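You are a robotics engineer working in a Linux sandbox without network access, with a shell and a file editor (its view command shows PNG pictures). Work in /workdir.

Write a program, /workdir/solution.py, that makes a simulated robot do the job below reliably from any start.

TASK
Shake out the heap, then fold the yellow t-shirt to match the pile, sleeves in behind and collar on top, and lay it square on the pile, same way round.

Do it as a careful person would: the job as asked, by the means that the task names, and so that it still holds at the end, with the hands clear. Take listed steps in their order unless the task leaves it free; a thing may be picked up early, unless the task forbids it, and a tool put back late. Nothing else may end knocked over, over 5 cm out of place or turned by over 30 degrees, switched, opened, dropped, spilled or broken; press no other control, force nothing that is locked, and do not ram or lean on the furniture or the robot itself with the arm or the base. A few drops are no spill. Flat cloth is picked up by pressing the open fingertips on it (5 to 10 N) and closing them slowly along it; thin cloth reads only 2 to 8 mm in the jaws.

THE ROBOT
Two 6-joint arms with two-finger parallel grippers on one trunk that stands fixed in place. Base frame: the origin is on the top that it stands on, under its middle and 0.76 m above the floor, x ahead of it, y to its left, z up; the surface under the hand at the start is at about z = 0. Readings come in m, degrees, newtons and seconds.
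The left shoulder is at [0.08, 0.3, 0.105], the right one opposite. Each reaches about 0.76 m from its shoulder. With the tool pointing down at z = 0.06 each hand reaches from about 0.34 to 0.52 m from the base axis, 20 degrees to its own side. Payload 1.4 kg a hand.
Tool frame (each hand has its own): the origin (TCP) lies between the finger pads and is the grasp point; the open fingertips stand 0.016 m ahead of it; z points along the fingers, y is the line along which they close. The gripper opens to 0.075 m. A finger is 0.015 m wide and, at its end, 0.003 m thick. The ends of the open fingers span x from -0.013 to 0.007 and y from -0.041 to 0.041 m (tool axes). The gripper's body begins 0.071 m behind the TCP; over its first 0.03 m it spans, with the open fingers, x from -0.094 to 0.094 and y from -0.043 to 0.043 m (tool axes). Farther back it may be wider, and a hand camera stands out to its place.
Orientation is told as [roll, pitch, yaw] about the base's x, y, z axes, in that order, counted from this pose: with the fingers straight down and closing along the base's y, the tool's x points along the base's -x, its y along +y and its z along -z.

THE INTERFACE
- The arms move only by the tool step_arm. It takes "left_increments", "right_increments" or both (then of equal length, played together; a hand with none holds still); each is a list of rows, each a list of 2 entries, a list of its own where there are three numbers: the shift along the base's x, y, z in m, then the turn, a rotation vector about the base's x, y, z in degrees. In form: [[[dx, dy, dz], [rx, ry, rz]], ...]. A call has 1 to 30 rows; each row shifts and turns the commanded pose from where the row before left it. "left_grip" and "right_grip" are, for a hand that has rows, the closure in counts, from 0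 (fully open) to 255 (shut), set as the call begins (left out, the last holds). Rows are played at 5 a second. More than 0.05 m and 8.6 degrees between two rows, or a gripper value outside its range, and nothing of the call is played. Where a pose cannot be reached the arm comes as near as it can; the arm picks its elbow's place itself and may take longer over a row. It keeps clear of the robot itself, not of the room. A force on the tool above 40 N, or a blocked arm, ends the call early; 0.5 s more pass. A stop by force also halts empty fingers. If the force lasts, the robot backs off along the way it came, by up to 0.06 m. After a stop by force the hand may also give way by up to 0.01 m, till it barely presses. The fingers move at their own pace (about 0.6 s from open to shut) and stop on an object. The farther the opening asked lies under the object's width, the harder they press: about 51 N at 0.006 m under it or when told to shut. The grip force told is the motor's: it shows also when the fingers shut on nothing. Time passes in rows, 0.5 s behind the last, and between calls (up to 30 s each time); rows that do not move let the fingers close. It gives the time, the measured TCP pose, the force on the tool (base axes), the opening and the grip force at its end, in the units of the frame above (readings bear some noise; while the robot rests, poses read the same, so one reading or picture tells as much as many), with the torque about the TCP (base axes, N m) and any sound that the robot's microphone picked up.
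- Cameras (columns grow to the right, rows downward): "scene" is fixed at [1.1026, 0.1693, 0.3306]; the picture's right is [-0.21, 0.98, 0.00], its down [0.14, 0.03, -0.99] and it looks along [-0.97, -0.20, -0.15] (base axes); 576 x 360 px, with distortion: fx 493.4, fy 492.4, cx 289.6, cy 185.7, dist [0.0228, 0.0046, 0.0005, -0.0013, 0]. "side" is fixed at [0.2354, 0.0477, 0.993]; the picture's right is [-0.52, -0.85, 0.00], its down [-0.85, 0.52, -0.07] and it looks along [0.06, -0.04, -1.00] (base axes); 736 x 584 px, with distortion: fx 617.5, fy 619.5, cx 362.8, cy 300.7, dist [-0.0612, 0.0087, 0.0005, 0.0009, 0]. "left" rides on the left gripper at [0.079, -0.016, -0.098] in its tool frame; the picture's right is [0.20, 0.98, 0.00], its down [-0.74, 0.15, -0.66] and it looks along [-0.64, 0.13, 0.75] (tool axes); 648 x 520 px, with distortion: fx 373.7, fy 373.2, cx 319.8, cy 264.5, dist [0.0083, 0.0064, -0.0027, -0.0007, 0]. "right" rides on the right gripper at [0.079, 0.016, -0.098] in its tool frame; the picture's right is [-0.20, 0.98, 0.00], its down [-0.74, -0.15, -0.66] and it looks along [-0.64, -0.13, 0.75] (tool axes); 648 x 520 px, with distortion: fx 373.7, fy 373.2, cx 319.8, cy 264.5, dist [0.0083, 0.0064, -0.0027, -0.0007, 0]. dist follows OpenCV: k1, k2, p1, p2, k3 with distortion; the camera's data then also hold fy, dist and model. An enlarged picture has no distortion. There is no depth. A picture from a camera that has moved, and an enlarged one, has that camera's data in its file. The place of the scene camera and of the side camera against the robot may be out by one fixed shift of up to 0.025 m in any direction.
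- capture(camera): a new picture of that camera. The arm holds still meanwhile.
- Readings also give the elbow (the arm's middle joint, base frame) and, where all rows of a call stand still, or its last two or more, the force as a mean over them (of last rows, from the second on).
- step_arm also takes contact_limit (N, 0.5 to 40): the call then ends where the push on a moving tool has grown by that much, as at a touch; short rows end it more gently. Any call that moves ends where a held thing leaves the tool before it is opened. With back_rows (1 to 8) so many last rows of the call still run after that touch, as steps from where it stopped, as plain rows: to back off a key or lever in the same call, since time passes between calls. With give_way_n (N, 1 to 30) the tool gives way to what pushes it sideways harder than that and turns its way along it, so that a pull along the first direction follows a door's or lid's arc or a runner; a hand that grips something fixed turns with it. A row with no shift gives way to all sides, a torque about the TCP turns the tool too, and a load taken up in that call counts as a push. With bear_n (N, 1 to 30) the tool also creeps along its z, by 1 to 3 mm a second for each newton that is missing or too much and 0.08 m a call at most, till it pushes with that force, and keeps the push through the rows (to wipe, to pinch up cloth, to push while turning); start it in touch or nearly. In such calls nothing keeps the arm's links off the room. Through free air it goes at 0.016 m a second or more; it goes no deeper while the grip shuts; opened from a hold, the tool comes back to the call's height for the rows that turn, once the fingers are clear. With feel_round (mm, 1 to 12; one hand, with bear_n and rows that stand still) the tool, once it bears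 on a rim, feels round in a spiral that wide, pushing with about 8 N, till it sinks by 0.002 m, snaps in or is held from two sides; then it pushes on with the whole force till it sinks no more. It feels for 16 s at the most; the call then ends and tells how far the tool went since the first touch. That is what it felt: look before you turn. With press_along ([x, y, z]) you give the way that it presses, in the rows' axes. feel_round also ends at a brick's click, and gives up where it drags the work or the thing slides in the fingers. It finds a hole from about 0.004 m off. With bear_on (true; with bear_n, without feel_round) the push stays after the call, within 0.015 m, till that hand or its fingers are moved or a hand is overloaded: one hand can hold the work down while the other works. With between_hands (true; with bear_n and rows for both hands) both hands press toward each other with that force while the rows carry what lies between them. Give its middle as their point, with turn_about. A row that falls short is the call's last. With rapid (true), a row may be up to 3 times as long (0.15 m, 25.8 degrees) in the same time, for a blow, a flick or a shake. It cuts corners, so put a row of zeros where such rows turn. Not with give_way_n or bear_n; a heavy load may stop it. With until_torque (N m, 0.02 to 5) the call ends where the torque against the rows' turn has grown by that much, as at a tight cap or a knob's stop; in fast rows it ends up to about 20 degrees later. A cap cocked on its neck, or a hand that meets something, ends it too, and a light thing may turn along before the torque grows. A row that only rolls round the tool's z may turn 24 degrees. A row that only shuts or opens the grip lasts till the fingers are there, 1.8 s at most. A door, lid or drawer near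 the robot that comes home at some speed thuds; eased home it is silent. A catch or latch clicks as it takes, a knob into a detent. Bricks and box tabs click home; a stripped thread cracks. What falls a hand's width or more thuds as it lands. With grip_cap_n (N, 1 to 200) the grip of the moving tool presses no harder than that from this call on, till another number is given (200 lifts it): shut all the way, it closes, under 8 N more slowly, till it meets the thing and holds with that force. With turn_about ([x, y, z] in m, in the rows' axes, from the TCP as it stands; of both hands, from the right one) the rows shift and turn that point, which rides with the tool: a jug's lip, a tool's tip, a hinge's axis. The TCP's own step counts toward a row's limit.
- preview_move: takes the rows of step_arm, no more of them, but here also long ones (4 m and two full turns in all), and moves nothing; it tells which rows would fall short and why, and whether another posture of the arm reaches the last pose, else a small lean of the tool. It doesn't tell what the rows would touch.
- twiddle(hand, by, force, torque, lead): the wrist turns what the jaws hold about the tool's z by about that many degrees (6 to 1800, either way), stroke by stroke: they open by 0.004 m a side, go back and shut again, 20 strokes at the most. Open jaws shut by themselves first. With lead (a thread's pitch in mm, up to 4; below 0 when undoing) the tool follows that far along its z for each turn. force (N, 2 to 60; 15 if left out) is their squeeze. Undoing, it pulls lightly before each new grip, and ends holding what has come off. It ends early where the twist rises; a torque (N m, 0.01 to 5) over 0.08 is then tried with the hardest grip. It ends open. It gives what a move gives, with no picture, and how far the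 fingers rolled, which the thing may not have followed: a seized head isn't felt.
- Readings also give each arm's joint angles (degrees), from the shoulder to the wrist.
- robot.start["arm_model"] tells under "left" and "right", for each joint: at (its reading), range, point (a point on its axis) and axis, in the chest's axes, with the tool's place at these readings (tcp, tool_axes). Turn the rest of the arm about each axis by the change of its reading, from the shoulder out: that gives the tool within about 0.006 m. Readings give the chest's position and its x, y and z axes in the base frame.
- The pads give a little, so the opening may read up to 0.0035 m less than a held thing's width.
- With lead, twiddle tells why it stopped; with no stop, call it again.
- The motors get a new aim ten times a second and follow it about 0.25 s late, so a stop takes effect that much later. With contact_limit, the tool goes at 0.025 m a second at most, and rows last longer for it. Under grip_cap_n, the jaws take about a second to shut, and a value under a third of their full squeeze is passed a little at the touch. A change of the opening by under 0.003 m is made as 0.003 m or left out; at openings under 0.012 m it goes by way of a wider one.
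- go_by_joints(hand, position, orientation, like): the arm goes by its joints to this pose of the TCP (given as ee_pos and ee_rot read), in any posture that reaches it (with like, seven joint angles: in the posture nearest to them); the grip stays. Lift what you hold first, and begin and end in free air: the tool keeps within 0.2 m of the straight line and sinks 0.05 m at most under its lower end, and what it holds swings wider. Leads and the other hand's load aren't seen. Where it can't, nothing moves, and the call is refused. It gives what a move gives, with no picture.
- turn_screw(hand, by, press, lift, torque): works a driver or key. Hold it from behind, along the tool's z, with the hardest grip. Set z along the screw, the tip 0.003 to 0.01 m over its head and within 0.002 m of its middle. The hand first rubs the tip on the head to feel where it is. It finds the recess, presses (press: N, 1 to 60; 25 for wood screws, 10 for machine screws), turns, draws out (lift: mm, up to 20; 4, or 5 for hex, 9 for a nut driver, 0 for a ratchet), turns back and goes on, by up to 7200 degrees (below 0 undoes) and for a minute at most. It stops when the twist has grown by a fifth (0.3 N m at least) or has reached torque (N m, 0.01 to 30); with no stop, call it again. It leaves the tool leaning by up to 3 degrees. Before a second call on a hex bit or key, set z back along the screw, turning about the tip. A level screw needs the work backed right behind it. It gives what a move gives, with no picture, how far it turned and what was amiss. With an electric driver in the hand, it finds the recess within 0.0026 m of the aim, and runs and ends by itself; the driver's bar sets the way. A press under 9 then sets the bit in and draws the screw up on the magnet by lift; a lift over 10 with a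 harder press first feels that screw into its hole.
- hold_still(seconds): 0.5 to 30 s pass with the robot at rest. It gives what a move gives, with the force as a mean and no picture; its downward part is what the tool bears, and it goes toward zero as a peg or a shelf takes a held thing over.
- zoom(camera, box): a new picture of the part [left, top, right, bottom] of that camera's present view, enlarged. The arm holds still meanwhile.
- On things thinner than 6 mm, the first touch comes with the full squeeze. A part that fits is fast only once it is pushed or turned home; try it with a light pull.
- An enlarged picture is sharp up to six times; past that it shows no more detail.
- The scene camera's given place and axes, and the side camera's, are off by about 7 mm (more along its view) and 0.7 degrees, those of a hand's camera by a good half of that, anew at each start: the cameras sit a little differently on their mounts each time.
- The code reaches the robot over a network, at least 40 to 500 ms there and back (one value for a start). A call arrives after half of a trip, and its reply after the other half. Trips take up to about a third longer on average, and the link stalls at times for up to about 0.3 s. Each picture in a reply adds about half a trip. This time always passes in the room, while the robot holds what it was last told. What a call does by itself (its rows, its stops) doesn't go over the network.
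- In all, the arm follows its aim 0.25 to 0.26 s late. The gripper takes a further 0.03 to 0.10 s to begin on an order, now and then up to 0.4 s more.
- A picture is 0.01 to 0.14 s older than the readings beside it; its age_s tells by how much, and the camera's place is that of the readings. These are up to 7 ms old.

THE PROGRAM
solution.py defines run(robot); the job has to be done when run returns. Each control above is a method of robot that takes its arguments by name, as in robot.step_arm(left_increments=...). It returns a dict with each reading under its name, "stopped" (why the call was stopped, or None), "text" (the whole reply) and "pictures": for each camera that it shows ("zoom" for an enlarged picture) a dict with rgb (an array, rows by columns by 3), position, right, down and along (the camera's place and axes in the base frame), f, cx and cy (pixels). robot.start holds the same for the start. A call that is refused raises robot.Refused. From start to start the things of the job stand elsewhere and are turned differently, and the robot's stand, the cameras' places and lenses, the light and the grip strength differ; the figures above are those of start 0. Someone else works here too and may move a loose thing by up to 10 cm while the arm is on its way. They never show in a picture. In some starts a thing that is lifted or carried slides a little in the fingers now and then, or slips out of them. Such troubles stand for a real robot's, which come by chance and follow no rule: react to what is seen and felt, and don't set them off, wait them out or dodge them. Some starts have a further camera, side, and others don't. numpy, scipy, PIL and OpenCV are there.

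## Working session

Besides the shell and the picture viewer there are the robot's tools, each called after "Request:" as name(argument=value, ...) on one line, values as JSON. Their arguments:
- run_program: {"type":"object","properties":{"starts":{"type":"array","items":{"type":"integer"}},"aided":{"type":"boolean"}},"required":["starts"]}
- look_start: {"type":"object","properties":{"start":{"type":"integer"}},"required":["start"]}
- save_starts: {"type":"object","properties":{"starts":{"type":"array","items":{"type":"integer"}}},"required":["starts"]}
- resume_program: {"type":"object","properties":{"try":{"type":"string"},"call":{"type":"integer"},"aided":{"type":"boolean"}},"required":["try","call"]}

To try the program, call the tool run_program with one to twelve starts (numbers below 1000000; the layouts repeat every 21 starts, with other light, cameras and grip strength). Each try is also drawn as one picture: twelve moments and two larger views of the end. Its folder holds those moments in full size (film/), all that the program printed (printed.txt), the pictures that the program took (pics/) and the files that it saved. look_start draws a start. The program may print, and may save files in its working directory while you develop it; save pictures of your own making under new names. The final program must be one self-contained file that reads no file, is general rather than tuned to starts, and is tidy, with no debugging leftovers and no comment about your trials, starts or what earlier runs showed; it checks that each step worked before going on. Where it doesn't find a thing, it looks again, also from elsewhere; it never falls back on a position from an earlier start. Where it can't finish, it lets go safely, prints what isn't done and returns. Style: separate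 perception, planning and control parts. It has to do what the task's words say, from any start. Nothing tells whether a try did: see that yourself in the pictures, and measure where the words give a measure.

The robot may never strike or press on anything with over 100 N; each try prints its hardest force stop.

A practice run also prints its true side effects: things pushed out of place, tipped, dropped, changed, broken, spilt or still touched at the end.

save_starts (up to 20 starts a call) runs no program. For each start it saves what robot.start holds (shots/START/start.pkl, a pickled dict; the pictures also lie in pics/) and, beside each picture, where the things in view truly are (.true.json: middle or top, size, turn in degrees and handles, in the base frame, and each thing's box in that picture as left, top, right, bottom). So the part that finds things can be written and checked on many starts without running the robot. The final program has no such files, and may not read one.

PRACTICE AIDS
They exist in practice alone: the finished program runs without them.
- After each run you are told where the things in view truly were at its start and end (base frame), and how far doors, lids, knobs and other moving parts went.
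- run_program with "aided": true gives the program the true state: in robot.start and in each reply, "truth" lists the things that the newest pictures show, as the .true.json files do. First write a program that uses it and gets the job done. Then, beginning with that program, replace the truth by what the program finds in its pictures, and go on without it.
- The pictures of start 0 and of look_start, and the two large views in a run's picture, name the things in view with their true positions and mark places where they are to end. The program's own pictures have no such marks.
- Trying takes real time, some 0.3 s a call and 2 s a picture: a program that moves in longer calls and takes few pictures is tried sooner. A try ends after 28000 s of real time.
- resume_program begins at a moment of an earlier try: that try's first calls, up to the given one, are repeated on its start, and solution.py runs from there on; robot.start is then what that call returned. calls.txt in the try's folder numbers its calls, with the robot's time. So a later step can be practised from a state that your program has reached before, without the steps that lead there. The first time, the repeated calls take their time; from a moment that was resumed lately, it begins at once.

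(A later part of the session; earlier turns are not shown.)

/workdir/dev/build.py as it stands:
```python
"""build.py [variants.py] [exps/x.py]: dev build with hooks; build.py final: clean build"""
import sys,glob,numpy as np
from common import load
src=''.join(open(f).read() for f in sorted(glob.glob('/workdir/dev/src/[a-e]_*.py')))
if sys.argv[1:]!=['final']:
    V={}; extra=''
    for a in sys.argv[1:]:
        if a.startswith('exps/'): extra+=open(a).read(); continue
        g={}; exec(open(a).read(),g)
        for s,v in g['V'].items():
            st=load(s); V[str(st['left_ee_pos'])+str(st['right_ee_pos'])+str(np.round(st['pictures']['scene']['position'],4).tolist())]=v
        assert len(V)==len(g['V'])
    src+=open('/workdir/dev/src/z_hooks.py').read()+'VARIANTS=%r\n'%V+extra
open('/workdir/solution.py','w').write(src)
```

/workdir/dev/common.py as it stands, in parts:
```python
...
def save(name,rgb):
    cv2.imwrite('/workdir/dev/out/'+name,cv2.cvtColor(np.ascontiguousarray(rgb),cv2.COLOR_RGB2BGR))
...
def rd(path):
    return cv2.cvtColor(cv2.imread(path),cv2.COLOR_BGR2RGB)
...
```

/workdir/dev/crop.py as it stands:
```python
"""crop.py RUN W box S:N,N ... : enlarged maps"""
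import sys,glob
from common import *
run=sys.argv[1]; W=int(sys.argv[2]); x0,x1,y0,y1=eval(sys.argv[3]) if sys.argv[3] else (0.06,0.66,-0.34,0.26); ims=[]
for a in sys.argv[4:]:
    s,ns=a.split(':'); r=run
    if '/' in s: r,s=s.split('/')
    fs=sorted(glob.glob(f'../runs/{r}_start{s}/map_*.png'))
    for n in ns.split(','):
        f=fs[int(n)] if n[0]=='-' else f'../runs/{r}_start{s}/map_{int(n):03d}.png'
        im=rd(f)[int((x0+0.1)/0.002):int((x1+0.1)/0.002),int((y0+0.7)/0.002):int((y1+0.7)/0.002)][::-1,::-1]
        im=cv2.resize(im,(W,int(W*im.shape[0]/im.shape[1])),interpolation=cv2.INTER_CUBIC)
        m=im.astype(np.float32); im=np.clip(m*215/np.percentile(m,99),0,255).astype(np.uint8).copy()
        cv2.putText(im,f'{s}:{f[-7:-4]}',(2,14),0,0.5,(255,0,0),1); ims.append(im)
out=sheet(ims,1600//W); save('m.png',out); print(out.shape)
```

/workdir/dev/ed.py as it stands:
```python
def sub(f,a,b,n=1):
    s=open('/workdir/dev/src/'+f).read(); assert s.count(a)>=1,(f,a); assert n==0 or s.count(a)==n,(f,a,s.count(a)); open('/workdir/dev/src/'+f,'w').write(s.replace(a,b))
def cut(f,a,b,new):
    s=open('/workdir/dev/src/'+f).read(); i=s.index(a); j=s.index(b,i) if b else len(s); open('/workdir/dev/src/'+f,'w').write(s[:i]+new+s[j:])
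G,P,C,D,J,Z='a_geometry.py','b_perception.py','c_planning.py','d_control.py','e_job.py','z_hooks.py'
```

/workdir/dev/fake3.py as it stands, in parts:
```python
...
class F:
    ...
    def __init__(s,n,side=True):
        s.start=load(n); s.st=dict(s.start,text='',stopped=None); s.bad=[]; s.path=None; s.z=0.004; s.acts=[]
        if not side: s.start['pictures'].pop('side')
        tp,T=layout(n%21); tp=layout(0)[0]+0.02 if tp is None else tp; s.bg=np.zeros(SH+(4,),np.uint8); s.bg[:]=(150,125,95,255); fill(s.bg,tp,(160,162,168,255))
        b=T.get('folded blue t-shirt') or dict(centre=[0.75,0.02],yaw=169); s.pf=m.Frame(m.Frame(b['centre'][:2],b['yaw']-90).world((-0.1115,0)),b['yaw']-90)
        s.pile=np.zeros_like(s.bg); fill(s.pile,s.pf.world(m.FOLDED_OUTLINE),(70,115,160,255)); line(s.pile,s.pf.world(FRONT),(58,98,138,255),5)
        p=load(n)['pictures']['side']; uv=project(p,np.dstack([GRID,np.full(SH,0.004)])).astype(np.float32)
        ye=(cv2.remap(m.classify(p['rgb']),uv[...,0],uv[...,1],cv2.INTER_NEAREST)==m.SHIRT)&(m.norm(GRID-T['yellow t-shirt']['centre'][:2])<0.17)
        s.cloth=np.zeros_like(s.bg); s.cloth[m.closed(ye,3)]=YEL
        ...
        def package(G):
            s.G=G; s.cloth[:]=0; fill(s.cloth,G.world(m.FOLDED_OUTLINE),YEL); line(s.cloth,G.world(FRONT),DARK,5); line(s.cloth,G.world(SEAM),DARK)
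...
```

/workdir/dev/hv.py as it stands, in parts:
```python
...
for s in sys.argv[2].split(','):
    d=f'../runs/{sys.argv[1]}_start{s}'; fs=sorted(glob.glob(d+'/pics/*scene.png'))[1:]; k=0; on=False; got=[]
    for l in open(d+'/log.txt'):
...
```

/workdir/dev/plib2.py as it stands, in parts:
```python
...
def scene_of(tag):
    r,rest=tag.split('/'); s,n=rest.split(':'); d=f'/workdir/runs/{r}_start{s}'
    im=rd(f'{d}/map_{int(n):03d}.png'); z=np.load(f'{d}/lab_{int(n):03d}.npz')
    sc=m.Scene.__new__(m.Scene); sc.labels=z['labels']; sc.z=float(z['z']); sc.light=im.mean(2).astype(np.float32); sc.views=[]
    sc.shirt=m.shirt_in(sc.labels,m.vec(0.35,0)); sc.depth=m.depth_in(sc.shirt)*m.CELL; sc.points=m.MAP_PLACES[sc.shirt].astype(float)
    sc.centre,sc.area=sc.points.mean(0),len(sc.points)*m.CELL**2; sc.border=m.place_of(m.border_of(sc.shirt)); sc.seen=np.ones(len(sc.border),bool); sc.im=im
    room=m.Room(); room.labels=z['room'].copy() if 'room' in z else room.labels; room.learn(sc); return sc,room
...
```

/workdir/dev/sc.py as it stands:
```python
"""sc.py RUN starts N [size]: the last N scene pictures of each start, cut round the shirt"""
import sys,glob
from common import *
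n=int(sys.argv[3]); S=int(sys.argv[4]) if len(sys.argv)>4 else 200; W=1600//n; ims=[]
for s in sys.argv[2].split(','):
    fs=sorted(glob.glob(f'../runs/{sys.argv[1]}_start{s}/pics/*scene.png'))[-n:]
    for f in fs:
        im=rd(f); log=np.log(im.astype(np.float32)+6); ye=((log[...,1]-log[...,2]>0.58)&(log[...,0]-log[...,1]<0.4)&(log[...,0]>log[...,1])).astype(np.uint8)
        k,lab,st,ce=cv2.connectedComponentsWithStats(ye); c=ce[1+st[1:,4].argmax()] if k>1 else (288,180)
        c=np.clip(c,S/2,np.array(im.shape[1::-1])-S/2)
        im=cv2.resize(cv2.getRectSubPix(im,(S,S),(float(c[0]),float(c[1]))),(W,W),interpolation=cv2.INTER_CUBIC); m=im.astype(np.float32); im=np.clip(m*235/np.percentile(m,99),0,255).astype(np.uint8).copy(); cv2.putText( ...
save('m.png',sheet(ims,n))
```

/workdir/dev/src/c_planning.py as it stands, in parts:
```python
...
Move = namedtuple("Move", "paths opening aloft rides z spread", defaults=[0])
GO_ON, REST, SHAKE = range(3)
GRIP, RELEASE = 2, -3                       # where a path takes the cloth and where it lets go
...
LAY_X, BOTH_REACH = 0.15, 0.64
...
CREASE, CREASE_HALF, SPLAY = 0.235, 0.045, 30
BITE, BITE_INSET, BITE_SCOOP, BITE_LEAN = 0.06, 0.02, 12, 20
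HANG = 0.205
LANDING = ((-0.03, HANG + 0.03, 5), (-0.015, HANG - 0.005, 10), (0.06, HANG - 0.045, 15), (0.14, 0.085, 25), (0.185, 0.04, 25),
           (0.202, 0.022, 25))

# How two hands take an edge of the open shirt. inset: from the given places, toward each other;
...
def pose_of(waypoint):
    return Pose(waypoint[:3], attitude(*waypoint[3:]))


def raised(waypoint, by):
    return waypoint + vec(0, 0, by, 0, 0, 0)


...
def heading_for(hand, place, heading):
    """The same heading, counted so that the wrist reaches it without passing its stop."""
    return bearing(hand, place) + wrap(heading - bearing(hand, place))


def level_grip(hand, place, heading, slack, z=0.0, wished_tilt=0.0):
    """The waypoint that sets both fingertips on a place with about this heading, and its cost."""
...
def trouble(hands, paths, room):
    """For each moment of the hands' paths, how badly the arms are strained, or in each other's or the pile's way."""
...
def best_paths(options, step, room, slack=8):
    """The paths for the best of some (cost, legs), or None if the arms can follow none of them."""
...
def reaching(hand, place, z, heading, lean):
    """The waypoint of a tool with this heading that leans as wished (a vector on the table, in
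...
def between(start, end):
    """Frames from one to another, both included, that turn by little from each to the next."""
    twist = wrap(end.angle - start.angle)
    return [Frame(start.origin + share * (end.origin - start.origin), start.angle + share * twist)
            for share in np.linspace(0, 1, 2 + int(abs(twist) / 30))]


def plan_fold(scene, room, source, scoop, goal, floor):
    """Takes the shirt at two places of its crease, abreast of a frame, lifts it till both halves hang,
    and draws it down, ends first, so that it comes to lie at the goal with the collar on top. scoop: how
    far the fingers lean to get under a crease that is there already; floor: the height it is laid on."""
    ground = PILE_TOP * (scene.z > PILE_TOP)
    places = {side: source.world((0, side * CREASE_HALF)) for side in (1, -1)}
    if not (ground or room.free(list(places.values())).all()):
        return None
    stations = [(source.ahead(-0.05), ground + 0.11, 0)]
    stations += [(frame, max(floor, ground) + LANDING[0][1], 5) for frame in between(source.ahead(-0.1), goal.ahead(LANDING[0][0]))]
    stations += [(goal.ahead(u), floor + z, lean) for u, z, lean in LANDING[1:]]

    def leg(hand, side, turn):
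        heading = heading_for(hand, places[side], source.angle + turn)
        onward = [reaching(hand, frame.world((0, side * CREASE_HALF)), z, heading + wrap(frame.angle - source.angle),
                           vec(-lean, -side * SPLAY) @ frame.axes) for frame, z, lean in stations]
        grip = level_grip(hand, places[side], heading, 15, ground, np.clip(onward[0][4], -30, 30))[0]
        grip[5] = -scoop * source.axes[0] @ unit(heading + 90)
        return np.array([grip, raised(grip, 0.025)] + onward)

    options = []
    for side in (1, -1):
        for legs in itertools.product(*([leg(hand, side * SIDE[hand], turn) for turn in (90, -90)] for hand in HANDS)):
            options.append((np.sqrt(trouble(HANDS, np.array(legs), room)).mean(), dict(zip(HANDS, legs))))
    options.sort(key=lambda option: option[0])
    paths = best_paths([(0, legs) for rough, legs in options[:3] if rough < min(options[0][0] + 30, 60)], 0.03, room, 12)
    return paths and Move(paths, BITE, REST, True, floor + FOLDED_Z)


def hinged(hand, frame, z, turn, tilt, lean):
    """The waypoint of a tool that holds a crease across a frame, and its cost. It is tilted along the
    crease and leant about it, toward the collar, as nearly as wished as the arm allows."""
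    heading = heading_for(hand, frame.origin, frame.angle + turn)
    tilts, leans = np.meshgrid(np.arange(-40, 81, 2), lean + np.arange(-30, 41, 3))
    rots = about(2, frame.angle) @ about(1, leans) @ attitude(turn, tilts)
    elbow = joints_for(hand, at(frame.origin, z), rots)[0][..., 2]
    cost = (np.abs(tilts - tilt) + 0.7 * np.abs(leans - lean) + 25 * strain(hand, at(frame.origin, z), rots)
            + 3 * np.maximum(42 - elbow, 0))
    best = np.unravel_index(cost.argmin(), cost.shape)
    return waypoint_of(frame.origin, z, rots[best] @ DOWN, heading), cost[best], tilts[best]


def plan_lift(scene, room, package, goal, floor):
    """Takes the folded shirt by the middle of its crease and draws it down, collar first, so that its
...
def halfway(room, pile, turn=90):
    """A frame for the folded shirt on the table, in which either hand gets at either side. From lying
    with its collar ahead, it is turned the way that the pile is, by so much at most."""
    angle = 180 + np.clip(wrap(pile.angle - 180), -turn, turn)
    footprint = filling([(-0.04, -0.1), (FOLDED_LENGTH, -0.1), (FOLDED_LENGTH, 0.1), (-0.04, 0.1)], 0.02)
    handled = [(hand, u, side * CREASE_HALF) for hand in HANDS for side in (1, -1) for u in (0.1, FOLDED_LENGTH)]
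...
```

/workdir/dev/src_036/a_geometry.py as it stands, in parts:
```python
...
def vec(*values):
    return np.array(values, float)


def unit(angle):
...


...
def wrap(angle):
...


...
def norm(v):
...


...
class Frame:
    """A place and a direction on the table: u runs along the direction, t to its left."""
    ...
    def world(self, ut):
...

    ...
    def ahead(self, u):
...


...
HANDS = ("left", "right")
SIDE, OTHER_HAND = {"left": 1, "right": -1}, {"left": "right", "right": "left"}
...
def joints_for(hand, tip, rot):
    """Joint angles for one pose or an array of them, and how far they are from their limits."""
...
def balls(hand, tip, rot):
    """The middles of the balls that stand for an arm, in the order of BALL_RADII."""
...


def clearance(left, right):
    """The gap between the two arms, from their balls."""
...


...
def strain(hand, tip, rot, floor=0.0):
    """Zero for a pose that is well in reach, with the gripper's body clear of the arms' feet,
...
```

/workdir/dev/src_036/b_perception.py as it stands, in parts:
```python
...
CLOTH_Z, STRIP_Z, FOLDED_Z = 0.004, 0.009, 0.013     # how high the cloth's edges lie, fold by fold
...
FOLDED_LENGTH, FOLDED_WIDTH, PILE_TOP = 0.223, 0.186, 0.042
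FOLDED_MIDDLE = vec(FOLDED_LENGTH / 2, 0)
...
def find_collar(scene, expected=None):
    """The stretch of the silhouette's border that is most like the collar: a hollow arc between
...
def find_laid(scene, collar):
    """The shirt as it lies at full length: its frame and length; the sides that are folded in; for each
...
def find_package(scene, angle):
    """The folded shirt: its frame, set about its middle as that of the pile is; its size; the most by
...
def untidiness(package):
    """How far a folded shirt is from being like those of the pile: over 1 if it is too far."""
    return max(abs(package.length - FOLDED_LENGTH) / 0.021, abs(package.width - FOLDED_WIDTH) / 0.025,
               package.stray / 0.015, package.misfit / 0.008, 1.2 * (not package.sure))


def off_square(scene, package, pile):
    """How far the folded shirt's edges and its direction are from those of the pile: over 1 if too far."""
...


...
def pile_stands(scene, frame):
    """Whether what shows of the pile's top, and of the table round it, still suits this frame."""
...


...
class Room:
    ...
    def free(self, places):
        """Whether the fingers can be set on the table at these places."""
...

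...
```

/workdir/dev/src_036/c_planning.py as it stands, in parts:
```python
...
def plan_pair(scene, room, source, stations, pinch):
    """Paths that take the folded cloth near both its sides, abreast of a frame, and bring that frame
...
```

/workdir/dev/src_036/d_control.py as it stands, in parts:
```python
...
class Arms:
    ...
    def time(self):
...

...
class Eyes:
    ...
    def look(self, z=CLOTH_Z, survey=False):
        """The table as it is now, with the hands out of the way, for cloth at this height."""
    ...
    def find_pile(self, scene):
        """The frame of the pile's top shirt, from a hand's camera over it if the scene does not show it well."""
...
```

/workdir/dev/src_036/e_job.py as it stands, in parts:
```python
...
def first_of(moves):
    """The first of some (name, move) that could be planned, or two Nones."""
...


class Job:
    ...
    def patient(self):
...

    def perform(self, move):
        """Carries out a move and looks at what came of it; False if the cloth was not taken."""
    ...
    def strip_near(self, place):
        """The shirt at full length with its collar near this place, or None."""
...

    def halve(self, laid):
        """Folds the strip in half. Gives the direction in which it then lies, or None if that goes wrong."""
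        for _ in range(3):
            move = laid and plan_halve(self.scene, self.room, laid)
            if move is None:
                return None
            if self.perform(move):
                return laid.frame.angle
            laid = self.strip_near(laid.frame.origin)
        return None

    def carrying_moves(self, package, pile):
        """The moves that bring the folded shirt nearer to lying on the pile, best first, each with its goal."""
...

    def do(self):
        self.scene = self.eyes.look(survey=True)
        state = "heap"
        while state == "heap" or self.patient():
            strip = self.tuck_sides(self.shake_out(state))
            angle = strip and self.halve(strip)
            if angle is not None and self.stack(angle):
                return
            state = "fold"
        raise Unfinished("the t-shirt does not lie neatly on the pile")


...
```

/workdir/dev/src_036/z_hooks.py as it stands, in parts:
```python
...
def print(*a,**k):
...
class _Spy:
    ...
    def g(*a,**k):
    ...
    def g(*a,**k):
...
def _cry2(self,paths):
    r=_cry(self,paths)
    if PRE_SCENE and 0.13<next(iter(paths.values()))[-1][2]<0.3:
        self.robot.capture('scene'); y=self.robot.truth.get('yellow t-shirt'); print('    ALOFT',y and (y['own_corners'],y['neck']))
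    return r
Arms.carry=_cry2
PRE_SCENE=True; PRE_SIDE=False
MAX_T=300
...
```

```bash
cd /workdir/dev; python3 - <<'E'
from ed import *
cut(J,'    def halve(self, laid):','    def do(self):','''    def carrying_moves(self, shirt, pile):
        """The moves that bring a strip or a folded shirt nearer to lying folded on the pile, best
        first, each with its goal."""
        scene, room = self.scene, self.room
        near = norm(pile.world(FOLDED_MIDDLE)) < BOTH_REACH
        if near:
            yield pile, plan_fold(scene, room, shirt, pile, PILE_TOP)
        for turn in (90, 65, 40, 0) if near else (0,):
            goal = halfway(room, pile, turn)
            nearer = abs(wrap(shirt.frame.angle - pile.angle)) - abs(wrap(goal.angle - pile.angle))
            if isinstance(shirt, Laid) or near and scene.z < PILE_TOP and nearer > 20:
                yield goal, plan_fold(scene, room, shirt, goal, 0)
        if isinstance(shirt, Package):
            yield pile, plan_lift(scene, room, shirt, pile, PILE_TOP)

    def stack(self, shirt):
        """Halves the strip and gets it square on the pile; False if it is not neat then."""
        pile, on_pile = None, False
        for _ in range(6):
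            if not on_pile:
                pile = self.eyes.find_pile(self.scene)
            goal, move = first_of(self.carrying_moves(shirt, pile))
            if move is None:
                break
            shift = self.eyes.shift
            moved = self.perform(move)
            pile, on_pile = Frame(pile.origin + self.eyes.shift - shift, pile.angle), self.scene.z > PILE_TOP
            if isinstance(shirt, Laid) and not moved:
                shirt = self.strip_near(shirt.frame.origin)
                if shirt is None:
                    break
                continue
            shirt = find_package(self.scene, (goal if moved else shirt.frame).angle)
            if on_pile and untidiness(shirt) < 1 and off_square(self.scene, shirt, pile) < 1:
                pile_stands(self.scene, pile)
                return True
            if untidiness(shirt) > (1 if on_pile else 1.5 if self.patient() else 2.5):
                break
        if on_pile and self.patient():
            self.take_off(shirt)
        return False

    def take_off(self, package):
        """Brings a poorly folded shirt from the pile to the table, if it is still in one piece."""
        scene, room = self.scene, self.room
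        if package.misfit < 0.015:
            goal = halfway(room, package.frame, 40)
            move = plan_fold(scene, room, package, goal, 0) or plan_lift(scene, room, package, goal, 0)
            if move:
                self.perform(move)

''')
sub(J,'''            angle = strip and self.halve(strip)
            if angle is not None and self.stack(angle):
''','''            if strip and self.stack(strip):
''')
cut(C,'def plan_fold(','    ground = PILE_TOP * (scene.z > PILE_TOP)\n    places','''def plan_fold(scene, room, shirt, goal, floor):
    """Takes a strip or a folded shirt at two places of its crease, lifts it till both halves hang, and
    draws it down, ends first, so that it comes to lie at the goal. floor is the height it is laid on."""
    if isinstance(shirt, Laid):
        source, scoop = shirt.frame.ahead(CREASE), 0
    else:
        source, scoop = shirt.frame.ahead((shirt.length + FOLDED_LENGTH) / 2 - BITE_INSET), BITE_SCOOP
''')
sub(P,'''package.misfit / 0.008, 1.2 * (not package.sure))''','''package.misfit / 0.008)''')
E
cat > exps/r3.py <<'E'
def begin(robot,z=CLOTH_Z,shift=(0,0)):
    job=Job(robot); job.eyes.shift=vec(*shift); job.scene=job.eyes.look(z,survey=True); return job
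def _run(robot):
    job=begin(robot,STRIP_Z,shift=(0.002,0.007))
    laid=find_laid(job.scene,find_collar(job.scene)); pile=job.eyes.find_pile(job.scene)
    job.perform(plan_fold(job.scene,job.room,laid,pile,PILE_TOP))
    p=find_package(job.scene,pile.angle); untidiness(p); off_square(job.scene,p,pile)
E
cat > t20.py <<'E'
"""feasibility of plan_fold from the strips of a run"""
import sys,time
from plib2 import *
for tag in sys.argv[1:]:
    sc,room=scene_of(tag)[:2]; laid=find_laid(sc,find_collar(sc)); pile=find_pile(sc).frame
    out=[]
    for name,goal,floor in [('pile',pile,PILE_TOP)]+[(t,halfway(room,pile,t),0) for t in (90,65)]:
        t=time.process_time(); m=plan_fold(sc,room,laid,goal,floor); out.append((name,bool(m),round(time.process_time()-t,1)))
        if m: out.append({h[0]:np.round(p[[GRIP,RELEASE]],2).tolist() for h,p in m.paths.items()}); break
    print(tag,round(laid.frame.angle),np.round(pile.origin,2),round(pile.angle),str(out).replace(', ',','))
E
cat plib2.py; python3 build.py exps/r3.py
```

```text
import sys,glob,re,types; sys.path.insert(0,'/workdir')
from common import *
import solution as m
def scene_of(tag):
    r,rest=tag.split('/'); s,n=rest.split(':'); d=f'/workdir/runs/{r}_start{s}'
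    im=rd(f'{d}/map_{int(n):03d}.png'); z=np.load(f'{d}/lab_{int(n):03d}.npz')
    sc=m.Scene.__new__(m.Scene); sc.labels=z['labels']; sc.z=float(z['z']); sc.light=im.mean(2).astype(np.float32); sc.views=[]
    sc.shirt=m.shirt_in(sc.labels,m.vec(0.35,0)); sc.depth=m.depth_in(sc.shirt)*m.CELL; sc.points=m.MAP_PLACES[sc.shirt].astype(float)
    sc.centre,sc.area=sc.points.mean(0),len(sc.points)*m.CELL**2; sc.border=m.place_of(m.border_of(sc.shirt)); sc.seen=np.ones(len(sc.border),bool); sc.im=im
    room=m.Room(); room.labels=z['room'].copy() if 'room' in z else room.labels; room.learn(sc); return sc,room
def tile(sc,text,W=200,box=(0.08,0.66,-0.33,0.25)):
    x0,x1,y0,y1=box; im=sc.im[int((x0+0.1)/0.002):int((x1+0.1)/0.002),int((y0+0.7)/0.002):int((y1+0.7)/0.002)][::-1,::-1]
    im=cv2.resize(im,(W,W),interpolation=cv2.INTER_AREA).astype(np.float32); im=np.clip(im*215/np.percentile(im,99),0,255).astype(np.uint8).copy()
    for k,t in enumerate(text.split('\n')): cv2.putText(im,t,(2,12+13*k),0,0.42,(255,0,0),1)
    return im
```

```bash
cd /workdir/dev; cat > t20.py <<'E'
"""feasibility of plan_fold from the strips of a run"""
import sys,time
from plib2 import *
for tag in sys.argv[1:]:
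    sc,room=scene_of(tag); laid=m.find_laid(sc,m.find_collar(sc))
    r,rest=tag.split('/'); end=eval(open(f'../runs/{r}_start{rest.split(":")[0]}/log.txt').read().split('END ')[1]).get('folded blue t-shirt') or {'centre':[0.72,-0.03],'yaw':169}
    pile=m.Frame(end['centre'][:2],end['yaw']-90).ahead(-0.1115)
    out=[]
    for name,goal,floor in [('pile',pile,m.PILE_TOP)]+[(t,m.halfway(room,pile,t),0) for t in (90,65)]:
        t=time.process_time(); mv=m.plan_fold(sc,room,laid,goal,floor); out.append((name,bool(mv),round(time.process_time()-t,1)))
        if mv: out.append({h[0]:np.round(p[[m.GRIP,m.RELEASE]],2)[:,[0,1,3,4,5]].tolist() for h,p in mv.paths.items()}); break
    print(tag,round(m.wrap(laid.frame.angle)),round(m.wrap(pile.angle)),str(out).replace(', ',','))
E
python3 t20.py 036/2:71 036/5:93 036/4:153 036/0:75 036/3:120 & python3 t20.py 036/12:89 036/13:94 036/17:123 036/37:164 036/29:71; wait; rm -f log.txt
```

```text
036/12:89 159 76 [('pile',False,11.7),(90,True,7.2),{'l': [[0.37,-0.04,68.92,-41.78,0.01],[0.38,0.07,-6.65,-16.47,-47.58]],'r': [[0.33,-0.13,69.02,30.3,-0.0],[0.29,0.07,12.56,42.64,-0.51]]}]
036/13:94 155 41 [('pile',False,9.3),(90,True,4.3),{'l': [[0.39,-0.04,64.38,-41.83,-0.02],[0.36,0.07,-1.91,-22.27,-45.25]],'r': [[0.35,-0.12,64.49,30.15,0.01],[0.27,0.07,15.02,46.08,-5.11]]}]
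036/2:71 169 170 [('pile',True,10.6),{'l': [[0.35,0.02,78.78,-26.83,0.03],[0.26,0.33,72.42,-34.85,-30.72]],'r': [[0.33,-0.07,78.55,42.85,-0.05],[0.24,0.24,94.2,45.24,-26.22]]}]
036/5:93 -176 -160 [('pile',True,2.6),{'l': [[0.41,0.02,83.5,-40.95,-0.01],[0.2,0.31,89.65,-39.58,-13.67]],'r': [[0.42,-0.07,94.36,40.93,-0.01],[0.23,0.23,121.34,39.1,-28.42]]}]
036/4:153 178 -165 [('pile',True,11.3),{'l': [[0.42,0.06,87.78,-25.45,0.08],[0.22,0.3,88.51,-35.52,-16.65]],'r': [[0.42,-0.03,-87.2,-41.55,0.05],[0.24,0.21,-30.31,-24.72,19.35]]}]
036/0:75 168 46 [('pile',False,8.7),(90,True,1.2),{'l': [[0.31,0.03,78.17,-40.9,-0.03],[0.38,0.08,-2.34,-6.74,-59.17]],'r': [[0.29,-0.06,78.17,40.75,0.03],[0.29,0.08,18.58,49.21,5.38]]}]
036/3:120 158 31 [('pile',False,15.4),(90,True,2.9),{'l': [[0.39,0.01,68.04,-40.76,0.02],[0.38,0.08,-6.72,-15.59,-47.21]],'r': [[0.35,-0.07,68.15,40.67,0.03],[0.29,0.08,12.83,42.48,0.92]]}]Traceback (most recent call last):
  File "/workdir/dev/t20.py", line 10, in <module>
    t=time.process_time(); mv=m.plan_fold(sc,room,laid,goal,floor); out.append((name,bool(mv),round(time.process_time()-t,1)))
                              ~~~~~~~~~~~^^^^^^^^^^^^^^^^^^^^^^^^^
  File "/workdir/solution.py", line 1747, in g
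    t=_time.process_time(); r=f(*a,**k); m=r if r is None or isinstance(r,Move) else r[0]
                              ~^^^^^^^^
  File "/workdir/solution.py", line 1196, in plan_fold
    source, scoop = shirt.frame.ahead((shirt.length + FOLDED_LENGTH) / 2 - BITE_INSET), BITE_SCOOP
                    ^^^^^^^^^^^
AttributeError: 'NoneType' object has no attribute 'frame'
```

Request:
resume_program(try="026_start47", call=69, aided=true)

```text
start 47: the program ran to its end; ended at 151 s after 18 calls; force stops 0; side effects: none; picture: runs/037_start47/film.png
truly, at the start (base frame, m): yellow t-shirt middle [0.229, 0.043, 0.033], its own corners (two of the hem, then the upper outer ends) [[0.153, 0.037, 0.002], [0.206, 0.045, 0.001], [0.267, -0.055, 0.001], [0.172, 0.115, 0.001]], the middle of its top edge [0.304, 0.012, 0.003], 18% lying open; folded blue t-shirt middle [0.299, 0.301, 0.031], turned -70.0 degrees; folded green t-shirt middle [0.301, 0.296, 0.01], turned -73.0 degrees; water carafe middle [0.66, 0.378, 0.105], turned 180.0 degrees; glass middle [0.657, 0.221, 0.045], turned -178.0 degrees; orange middle [0.57, 0.563, 0.038], turned -177.0 degrees; fruit bowl middle [0.605, 0.553, 0.036], turned -180.0 degrees; apple middle [0.642, 0.554, 0.037], turned -179.0 degrees
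truly, at the end (base frame, m): yellow t-shirt middle [0.301, 0.304, 0.056], its own corners (two of the hem, then the upper outer ends) [[0.308, 0.327, 0.046], [0.382, 0.266, 0.052], [0.371, 0.338, 0.043], [0.344, 0.401, 0.051]], the middle of its top edge [0.43, 0.329, 0.022], 32% lying open; folded blue t-shirt middle [0.299, 0.301, 0.031], turned -70.0 degrees; folded green t-shirt middle [0.301, 0.296, 0.01], turned -73.0 degrees; water carafe middle [0.66, 0.378, 0.105], turned 180.0 degrees; glass middle [0.657, 0.221, 0.045], turned -178.0 degrees
```

```bash
cd /workdir/dev; cat > one.py <<'E'
"""one.py RUN S box: scene pictures and maps of an experiment"""
import sys,glob,subprocess
from common import *
r,s=sys.argv[1:3]; box=sys.argv[3] if len(sys.argv)>3 else "(0.12,0.48,0.11,0.47)"
subprocess.run(['python3','hv.py',r,s,'fold|lift','200']); a=rd('out/m.png')[:266]
subprocess.run(['python3','crop.py',r,'400',box,s+':-1'],stdout=subprocess.DEVNULL); b=cv2.resize(rd('out/m.png')[:,:400],(400,400))
f=sorted(glob.glob(f'../runs/{r}_start{s}/pics/*scene.png'))[-1]; subprocess.run(['python3','sc.py',r,s,'4','150']); c=rd('out/m.png')[:400,-400:]
a=cv2.resize(a[:,:532],(800,400)); save('m.png',np.hstack([a,b,c]))
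E
python3 one.py 037 47; grep -E 'pinch|carry|LOOK|package|untid|off_sq|STOP|Trace|Error' ../runs/037_start47/log.txt | cut -c1-250
```

```text
    LOOK 3 views 1 area 0.0676 centre [0.369, 0.005] shift [0.002, 0.007] TRUTH c [0.391, 0.003, 0.012] top 0.044 open 0.46 neck [0.576, 0.006, 0.002] own [[0.18, 0.016, 0.007], [0.164, -0.037, 0.002], [0.467, -0.015, 0.001], [0.504, -0.024, 0.019]]
[7] pinch   t=129.8 w=24 |l1 [0.349,0.05,0.013] [0,41,84] F[1,0,2] g0.0602 |r1 [0.351,-0.041,0.014] [0,-41,90] F[-1,0,2] g0.0598  
[8] pinch   t=131.2 w=46 |l4 [0.351,0.048,0.01] [-1,41,83] F[-4,2,7] g0.06 |r4 [0.354,-0.039,0.013] [-1,-42,90] F[-1,0,3] g0.0598  
[9] pinch   t=132.9 w=79 |l4 [0.353,0.046,0.012] [-2,43,82] F[4,5,10] g0.0042 |r4 [0.358,-0.034,0.012] [-2,-43,92] F[3,0,4] g0.0054  
[10] carry   t=138.2 w=184 |l23 [0.405,0.396,0.262] [-29,31,102] F[-1,-3,-4] g0.0041 |r23 [0.437,0.294,0.26] [-73,-54,147] F[-9,-11,-5] g0.0046  
[11] carry   t=139.3 w=199 |l1 [0.409,0.392,0.283] [-32,33,100] F[-2,-6,-5] g0.0041 |r1 [0.444,0.306,0.285] [-81,-53,154] F[-8,-11,-6] g0.0046  
[13] carry   t=142.8 w=262 |l14 [0.195,0.312,0.072] [-12,37,89] F[1,0,2] g0.0041 |r14 [0.229,0.233,0.074] [-32,-42,123] F[4,8,0] g0.0046  
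    LOOK 17 views 1 area 0.0422 centre [0.306, 0.306] shift [0.002, 0.007] TRUTH c [0.301, 0.304, 0.056] top 0.094 open 0.32 neck [0.43, 0.329, 0.022] own [[0.308, 0.327, 0.046], [0.382, 0.266, 0.052], [0.371, 0.338, 0.043], [0.344, 0.401, 0.051]]
    find_package [([0.408,0.331],-165.8),0.2429,0.2146,0.005,0.0075,True]
    untidiness 1.1447
    off_square 1.0912Traceback (most recent call last):
  File "/workdir/dev/hv.py", line 12, in <module>
    if on: got.append(fs[k])
                      ~~^^^
IndexError: list index out of range
```

View /workdir/dev/out/m.png

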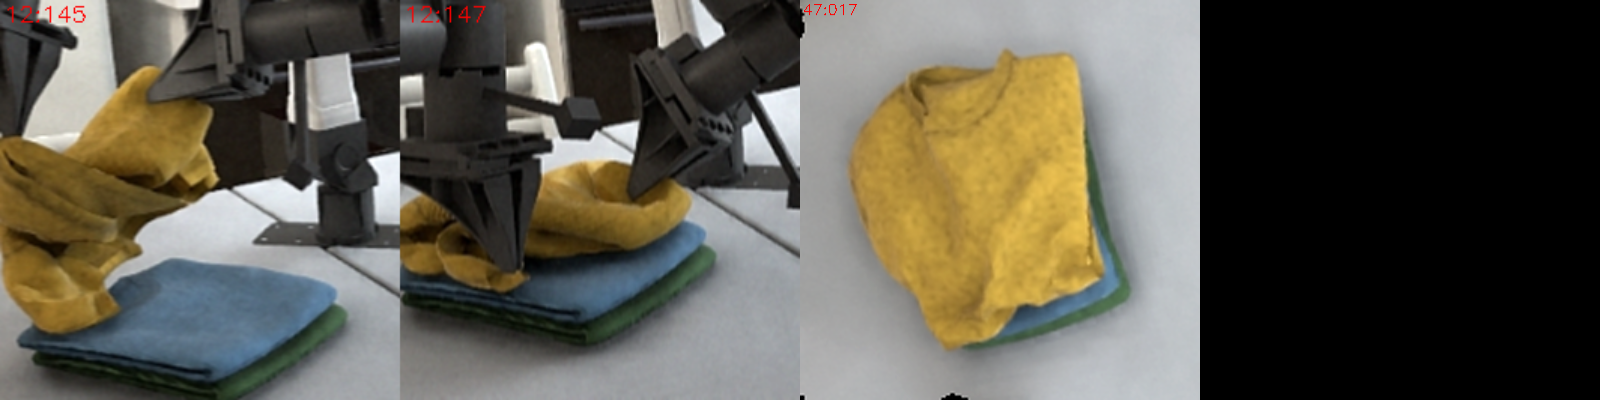

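```bash
cd /workdir/dev; sed -i "s#fs=sorted(glob.glob(d+'/pics/\*scene.png'))\[1:\]#fs=sorted(glob.glob(d+'/pics/*scene.png'))[-open(d+'/log.txt').read().count('pic scene'):]#" hv.py; python3 one.py 037 47; grep ALOFT ../runs/037_start47/log.txt
```

```text
    ALOFT ([[0.375, 0.348, 0.125], [0.455, 0.31, 0.104], [0.425, 0.364, 0.116], [0.382, 0.404, 0.083]], [0.48, 0.347, 0.057])
```

View /workdir/dev/out/m.png

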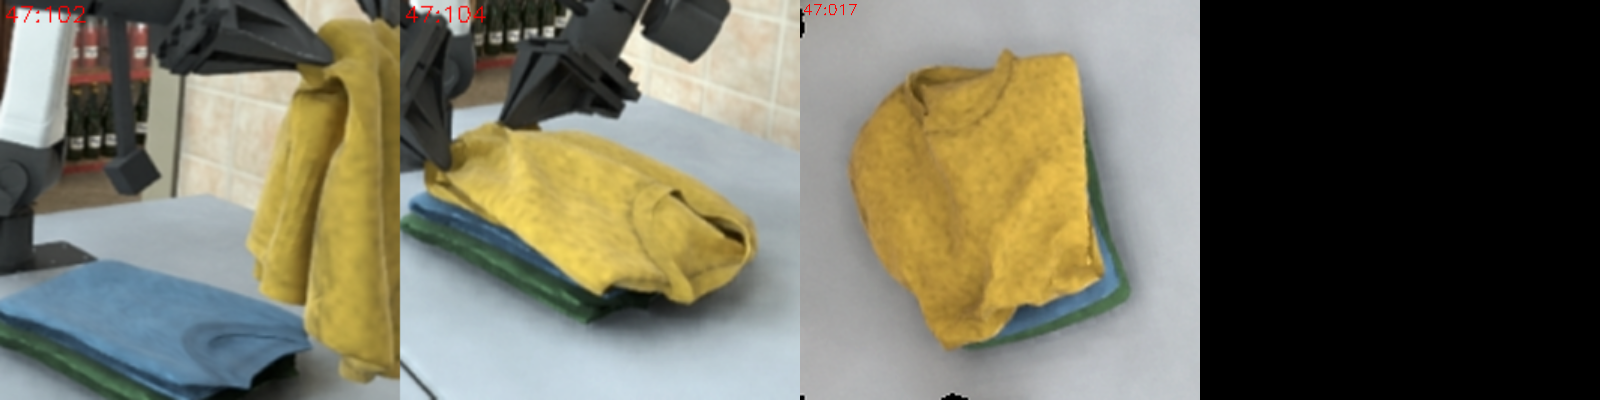

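```bash
cd /workdir/dev; python3 - <<'E'
from ed import *
cut(C,'def plan_fold(','def hinged(','''def plan_pair(scene, room, source, half, scoop, stations):
    """Paths that take the cloth at two places abreast of a frame, so far from its middle line, and bring
    that frame through stations: (frame, height, the fingers' lean toward the collar). The fingers lean
    by the scoop toward the collar as they close. None if the arms cannot."""
    ground = PILE_TOP * (scene.z > PILE_TOP)
    places = {side: source.world((0, side * half)) for side in (1, -1)}
    if not (ground or room.free(list(places.values())).all()):
        return None

    def leg(hand, side, turn):
        heading = heading_for(hand, places[side], source.angle + turn)
        onward = [reaching(hand, frame.world((0, side * half)), z, heading + wrap(frame.angle - source.angle),
                           vec(-lean, -side * SPLAY) @ frame.axes) for frame, z, lean in stations]
        grip = level_grip(hand, places[side], heading, 15, ground, np.clip(onward[0][4], -30, 30))[0]
        grip[5] = -scoop * source.axes[0] @ unit(heading + 90)
        return np.array([grip, raised(grip, 0.025)] + onward)

    options = []
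    for side in (1, -1):
        for legs in itertools.product(*([leg(hand, side * SIDE[hand], turn) for turn in TURNS] for hand in HANDS)):
            options.append((np.sqrt(trouble(HANDS, np.array(legs), room)).mean(), dict(zip(HANDS, legs))))
    options.sort(key=lambda option: option[0])
    return best_paths([(0, legs) for rough, legs in options[:2] if rough < min(options[0][0] + 30, 60)], 0.035, room, 12)


def plan_fold(scene, room, shirt, goal, floor):
    """Takes a strip or a folded shirt at two places of its crease, lifts it till both halves hang, and
    draws it down, ends first, so that it comes to lie at the goal. floor is the height it is laid on."""
    if isinstance(shirt, Laid):
        source, scoop = shirt.frame.ahead(CREASE), 0
    else:
        source, scoop = shirt.frame.ahead((shirt.length + FOLDED_LENGTH) / 2 - BITE_INSET), BITE_SCOOP
    ground = PILE_TOP * (scene.z > PILE_TOP)
    stations = [(source.ahead(-0.05), ground + 0.11, 0)]
    stations += [(frame, max(floor, ground) + LANDING[0][1], 5) for frame in between(source.ahead(-0.1), goal.ahead(LANDING[0][0]))]
    stations += [(goal.ahead(u), floor + z, lean) for u, z, lean in LANDING[1:]]
    paths = plan_pair(scene, room, source, CREASE_HALF, scoop, stations)
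    return paths and Move(paths, BITE, REST, True, floor + FOLDED_Z)


def plan_lay(scene, room, laid, goal, floor):
    """Takes the strip by its shoulders, lifts it, lays its lower half down at the goal, hem first, and
    its upper half back over that. floor is the height that it is laid on."""
    source, hang = laid.frame.ahead(SHOULDER_U), laid.length - SHOULDER_U + LAY_STRETCH
    hem = 2 * FOLDED_LENGTH + LAY_LOOP - laid.length
    upper = FOLDED_LENGTH - SHOULDER_U
    stations = [(source.ahead(0.07), 0.15, 25), (source.ahead(0.17), 0.33, 25)]
    stations += [(frame, floor + hang + 0.02, 25) for frame in between(source.ahead(0.2), goal.ahead(hem - 0.01))]
    stations += [(goal.ahead(u), floor + z, 25) for u, z in (
        (hem + 0.01, hang - 0.01), (hem + 0.07, hang - 0.05), (FOLDED_LENGTH + 0.015, upper + 0.02), (FOLDED_LENGTH - 0.01, upper - 0.01),
        (0.1, 0.1), (SHOULDER_U + 0.012, 0.05), (SHOULDER_U, 0.03))]
    paths = plan_pair(scene, room, source, SHOULDER_HALF, -SHOULDER_SCOOP, stations)
    return paths and Move(paths, SHOULDER_BITE, REST, True, floor + FOLDED_Z)


''')
sub(C,'HANG = 0.205\n','''HANG = 0.205
TURNS = (90, -90)
SHOULDER_U, SHOULDER_HALF, SHOULDER_SCOOP, SHOULDER_BITE, LAY_STRETCH, LAY_LOOP = 0.042, 0.062, 5, 0.056, 0.005, 0.012
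''')
E
sed -i 's/plan_fold(job.scene/plan_lay(job.scene/' exps/r3.py; sed -i "s/'fold|lift'/'fold|lift|lay'/" one.py; sed -i 's/0.13<next(iter(paths.values()))\[-1\]\[2\]<0.3/0.13<next(iter(paths.values()))[-1][2]<ALOFT_MAX/; s/^PRE_SCENE=True;/ALOFT_MAX=0.3; PRE_SCENE=True;/' src/z_hooks.py; echo "ALOFT_MAX=0.6" >> exps/r3.py; python3 build.py exps/r3.py; sed -i 's/m.plan_fold(/getattr(m,os.environ.get("F","plan_lay"))(/; s/^import sys,time/import sys,time,os/' t20.py; python3 t20.py 036/2:71 036/5:93 & python3 t20.py 036/4:153 037/47:3; wait; grep -E 'suited' log.txt | tr '\n' ' '; rm -f log.txt
```

```text
036/4:153 178 -165 [('pile',False,8.1),(90,True,6.9),{'l': [[0.61,0.06,-59.24,41.44,-4.74],[0.39,0.08,-85.63,37.03,26.44]],'r': [[0.61,-0.06,59.4,40.78,4.8],[0.42,-0.04,115.61,37.8,-26.66]]}]
037/47:3 179 -160 [('pile',False,6.4),(90,True,3.0),{'l': [[0.54,0.07,-85.29,39.82,-4.95],[0.38,0.08,-79.2,34.16,26.86]],'r': [[0.54,-0.06,-91.66,-31.96,-4.93],[0.42,-0.03,-60.58,-34.36,27.06]]}]
036/2:71 169 170 [('pile',True,15.1),{'l': [[0.54,-0.0,90.06,-39.91,4.9],[0.42,0.32,71.35,-32.24,-27.27]],'r': [[0.52,-0.12,78.38,31.26,4.98],[0.4,0.2,89.54,35.25,-29.15]]}]
036/5:93 -176 -160 [('pile',False,5.2),(90,True,4.9),{'l': [[0.6,0.05,-59.78,40.6,-4.82],[0.38,0.08,-80.76,37.02,26.31]],'r': [[0.61,-0.08,60.1,41.46,4.75],[0.42,-0.03,120.74,38.15,-26.63]]}]
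    suited (['left','right'],1.193)     suited (['left','right'],19.375)     suited (['left','right'],27.52)     suited (['left','right'],1.9415)     suited (['left','right'],4.7624)     suited (['left','right'],30.8013)     suited (['left','right'],49.3698)     suited (['left','right'],39.3191)     suited (['left','right'],35.9207)     suited (['left','right'],37.9597)     suited (['left','right'],4.4283)     suited (['left','right'],0.4225)     suited (['left','right'],1.8685) 
```

```bash
cd /workdir/dev; sed -n '/^SHOULDER\|^BASE\|^LIMITS\|^FULL_REACH/p;/^def strain/,/^def leant/p' src/a_geometry.py | head -40; cat > t21.py <<'E'
"""where a plan is in trouble"""
import sys,os
from plib2 import *
np.set_printoptions(linewidth=200,suppress=True)
_s=m.suited; got=[]
def s2(legs,step,room,slack=8):
    r=_s(legs,step,room,slack); got.append(r); return r
m.suited=s2
for tag in sys.argv[1:]:
    got.clear(); sc,room=scene_of(tag); laid=m.find_laid(sc,m.find_collar(sc))
    r,rest=tag.split('/'); end=eval(open(f'../runs/{r}_start{rest.split(":")[0]}/log.txt').read().split('END ')[1]).get('folded blue t-shirt')
    pile=m.Frame(end['centre'][:2],end['yaw']-90).ahead(-0.1115)
    getattr(m,os.environ.get("F","plan_lay"))(sc,room,laid,pile,m.PILE_TOP)
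    if not got: print(tag,'no options'); continue
    paths,eff=min(got,key=lambda g:g[1]); tr=np.sqrt(m.trouble(paths,np.array(list(paths.values())),room)); print(tag,round(eff,1))
    for i in np.flatnonzero(tr>3)[::2][:6]:
        ps={h:m.pose_of(p[i]) for h,p in paths.items()}
        print(' ',i,round(tr[i],1),[(h[0],np.round(p.tip,2).tolist(),np.round(m.joints_for(h,*p)[0]).astype(int).tolist(),round(float(m.strain(h,*p)),1)) for h,p in ps.items()],'gap',round(m.clearance(*(m.balls(h,*p) for h,p in ps.items())).min(),3))
E
python3 t21.py 037/47:3 | sed 's/, /,/g'; rm -f log.txt
```

```text
BASE = {hand: vec(0.06, 0.3 * SIDE[hand]) for hand in HANDS}
SHOULDER, UPPER_ARM, FOREARM, WRIST_LINK, ELBOW_BEND = (0.02, 0.105), 0.264, 0.2522, 0.074, 13.75
FULL_REACH = 0.71
def strain(hand, tip, rot, floor=0.0):
    """Zero for a pose that is well in reach, with the gripper's body clear of the arms' feet,
    of the post between the arms and of what lies under it; else how far the pose is from that."""
    camera = tip + rot @ CAMERA
    body = tip + rot @ vec(-0.02, 0, -0.12)
    lowest = tip[..., 2] - 0.087 * rot[..., 2, 2] - 0.094 * np.abs(rot[..., 2, 0]) - 0.043 * np.abs(rot[..., 2, 1])
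    intrusion = np.maximum.reduce([0.125 - from_foot(hand, camera), 0.16 - from_foot(hand, body),
                                   0.1 - from_foot(OTHER_HAND[hand], camera), 0.13 - from_foot(OTHER_HAND[hand], body),
                                   0.085 - norm(camera[..., :2] - POST),
                                   0.13 - norm(body[..., :2] - POST),
                                   floor + 0.004 - lowest])
    return np.maximum(4 - joints_for(hand, tip, rot)[1], 0) + 300 * np.maximum(intrusion, 0)


def leant(hand, tip, rot):
037/47:3 38.0
  37 7.9 [('l',[0.22,0.34,0.31],[-10,-35,86,92,11,51],7.7),('r',[0.26,0.22,0.31],[59,34,35,66,21,113],0.0)] gap 0.033
  39 14.8 [('l',[0.18,0.32,0.26],[-10,-37,92,99,4,46],14.7),('r',[0.22,0.21,0.26],[62,33,40,73,18,111],0.0)] gap 0.03
  41 12.2 [('l',[0.17,0.32,0.23],[-8,-41,102,96,1,49],12.0),('r',[0.21,0.2,0.23],[63,29,56,65,19,111],0.0)] gap 0.029
```

```bash
cd /workdir/dev; python3 - <<'E'
from ed import *
sub(C,"(hem + 0.01, hang - 0.01), (hem + 0.07, hang - 0.05), (FOLDED_LENGTH + 0.015, upper + 0.02), (FOLDED_LENGTH - 0.01, upper - 0.01),",
"(hem + 0.01, hang - 0.01), (hem + 0.07, hang - 0.05), (LAY_TURN, hang + hem - LAY_TURN), (LAY_TURN, upper - 0.02),")
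sub(C,"TURNS = (90, -90)\n","TURNS = (90, -90)\nLAY_TURN = 0.18\n")
E
python3 build.py exps/r3.py; (python3 t21.py 037/47:3 & python3 t21.py 036/4:153; wait) | sed 's/, /,/g'; rm -f log.txt
```

```text
037/47:3 10.0
  37 3.3 [('l',[0.23,0.34,0.31],[-16,-37,91,87,19,46],2.8),('r',[0.27,0.23,0.31],[57,36,34,66,22,113],0.0)] gap 0.03
  39 3.4 [('l',[0.21,0.34,0.26],[-7,-41,101,87,7,54],2.8),('r',[0.26,0.22,0.26],[57,40,35,72,27,111],0.0)] gap 0.029
036/4:153 4.4
```

```bash
cd /workdir/dev; sed -i 's/^LAY_TURN = 0.18/LAY_TURN = 0.168/' src/c_planning.py; python3 build.py exps/r3.py; python3 t21.py 037/47:3 | sed 's/, /,/g'; rm -f log.txt
```

```text
037/47:3 4.1
```

Request:
resume_program(try="026_start47", call=69, aided=true)

```text
start 47: the program ran to its end; ended at 159 s after 23 calls; force stops 0; side effects: none; picture: runs/038_start47/film.png
truly, at the start (base frame, m): yellow t-shirt middle [0.229, 0.043, 0.033], its own corners (two of the hem, then the upper outer ends) [[0.153, 0.037, 0.002], [0.206, 0.045, 0.001], [0.267, -0.055, 0.001], [0.172, 0.115, 0.001]], the middle of its top edge [0.304, 0.012, 0.003], 18% lying open; folded blue t-shirt middle [0.299, 0.301, 0.031], turned -70.0 degrees; folded green t-shirt middle [0.301, 0.296, 0.01], turned -73.0 degrees; water carafe middle [0.66, 0.378, 0.105], turned 180.0 degrees; glass middle [0.657, 0.221, 0.045], turned -178.0 degrees; orange middle [0.57, 0.563, 0.038], turned -177.0 degrees; fruit bowl middle [0.605, 0.553, 0.036], turned -180.0 degrees; apple middle [0.642, 0.554, 0.037], turned -179.0 degrees
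truly, at the end (base frame, m): yellow t-shirt middle [0.25, 0.315, 0.06], its own corners (two of the hem, then the upper outer ends) [[0.264, 0.404, 0.003], [0.388, 0.245, 0.043], [0.289, 0.277, 0.047], [0.272, 0.383, 0.069]], the middle of its top edge [0.274, 0.301, 0.061], 26% lying open; folded blue t-shirt middle [0.299, 0.301, 0.031], turned -70.0 degrees; folded green t-shirt middle [0.301, 0.296, 0.01], turned -73.0 degrees; water carafe middle [0.66, 0.378, 0.105], turned 180.0 degrees; glass middle [0.657, 0.221, 0.045], turned -178.0 degrees
```

```bash
cd /workdir/dev; python3 one.py 038 47; grep -E 'laid|pinch|carry|ALOFT|package|untid|off_sq|STOP|Trace|Error' ../runs/038_start47/log.txt | cut -c1-200;  grep LOOK ../runs/038_start47/log.txt | tail -1
```

```text
    find_laid [([0.586,0.003],179.5),0.4177,[1,-1],{1: 0.0083,-1: 0.0063},{1: 0.0054,-1: 0.0017},1.0,0.0674]
[7] pinch   t=134.0 w=36 |l3 [0.544,0.062,0.017] [-4,-40,-83] F[-9,1,0] g0.0562 |r3 [0.547,-0.059,0.015] [-4,32,-90] F[7,1,0] g0.0563  
[8] pinch   t=135.4 w=56 |l4 [0.545,0.062,0.014] [-4,-41,-83] F[1,0,4] g0.0562 |r4 [0.547,-0.059,0.007] [-4,32,-90] F[0,0,2] g0.0562  
[9] pinch   t=136.8 w=79 |l4 [0.545,0.06,0.013] [-4,-41,-84] F[3,0,7] g0.0562 |r4 [0.547,-0.058,0.007] [-5,33,-91] F[4,-1,5] g0.0562  
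[10] pinch   t=138.2 w=110 |l4 [0.547,0.055,0.013] [-2,-43,-84] F[-11,1,4] g0.0056 |r4 [0.548,-0.054,0.006] [-4,35,-90] F[-2,-2,5] g0.006  
[11] carry   t=144.7 w=225 |l28 [0.338,0.39,0.418] [58,-27,-82] F[1,3,3] g0.0044 |r28 [0.391,0.27,0.416] [85,20,-35] F[-2,-4,-2] g0.004  
[12] carry   t=145.5 w=239 |l1 [0.346,0.387,0.451] [62,-26,-85] F[-2,-1,-7] g0.0044 |r1 [0.39,0.272,0.447] [88,20,-31] F[-5,-7,-6] g0.004  
    ALOFT ([[0.302, 0.441, 0.082], [0.42, 0.275, 0.062], [0.391, 0.343, 0.351], [0.389, 0.367, 0.34]], [0.382, 0.334, 0.457])
[14] carry   t=149.6 w=301 |l27 [0.235,0.346,0.331] [42,-18,-58] F[-1,-3,2] g0.0043 |r27 [0.28,0.233,0.313] [44,33,-30] F[2,2,2] g0.0038 ## ['left hand out of reach, approached as far as the arm can: 
[15] carry   t=150.6 w=317 |l13 [0.231,0.344,0.319] [40,-18,-58] F[0,-1,1] g0.0043 |r13 [0.265,0.224,0.301] [40,34,-29] F[-2,-3,-3] g0.0038 ## ['left hand out of reach, approached as far as the arm ca
[16] carry   t=151.8 w=335 |l13 [0.231,0.343,0.319] [40,-19,-57] F[0,1,0] g0.0043 |r13 [0.262,0.225,0.294] [39,33,-29] F[0,-1,0] g0.0038 ## ['left hand out of reach, approached as far as the arm can: 
    find_package [([0.362,0.348],-162.9),0.1989,0.2306,0.0126,0.0178,False]
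    untidiness 2.2306
    off_square 2.2417
    LOOK 22 views 1 area 0.0340 centre [0.266, 0.313] shift [0.002, 0.007] TRUTH c [0.25, 0.315, 0.06] top 0.125 open 0.26 neck [0.274, 0.301, 0.061] own [[0.264, 0.404, 0.003], [0.388, 0.245, 0.043], [0.289, 0.277, 0.047], [0.272, 0.383, 0.069]]
```

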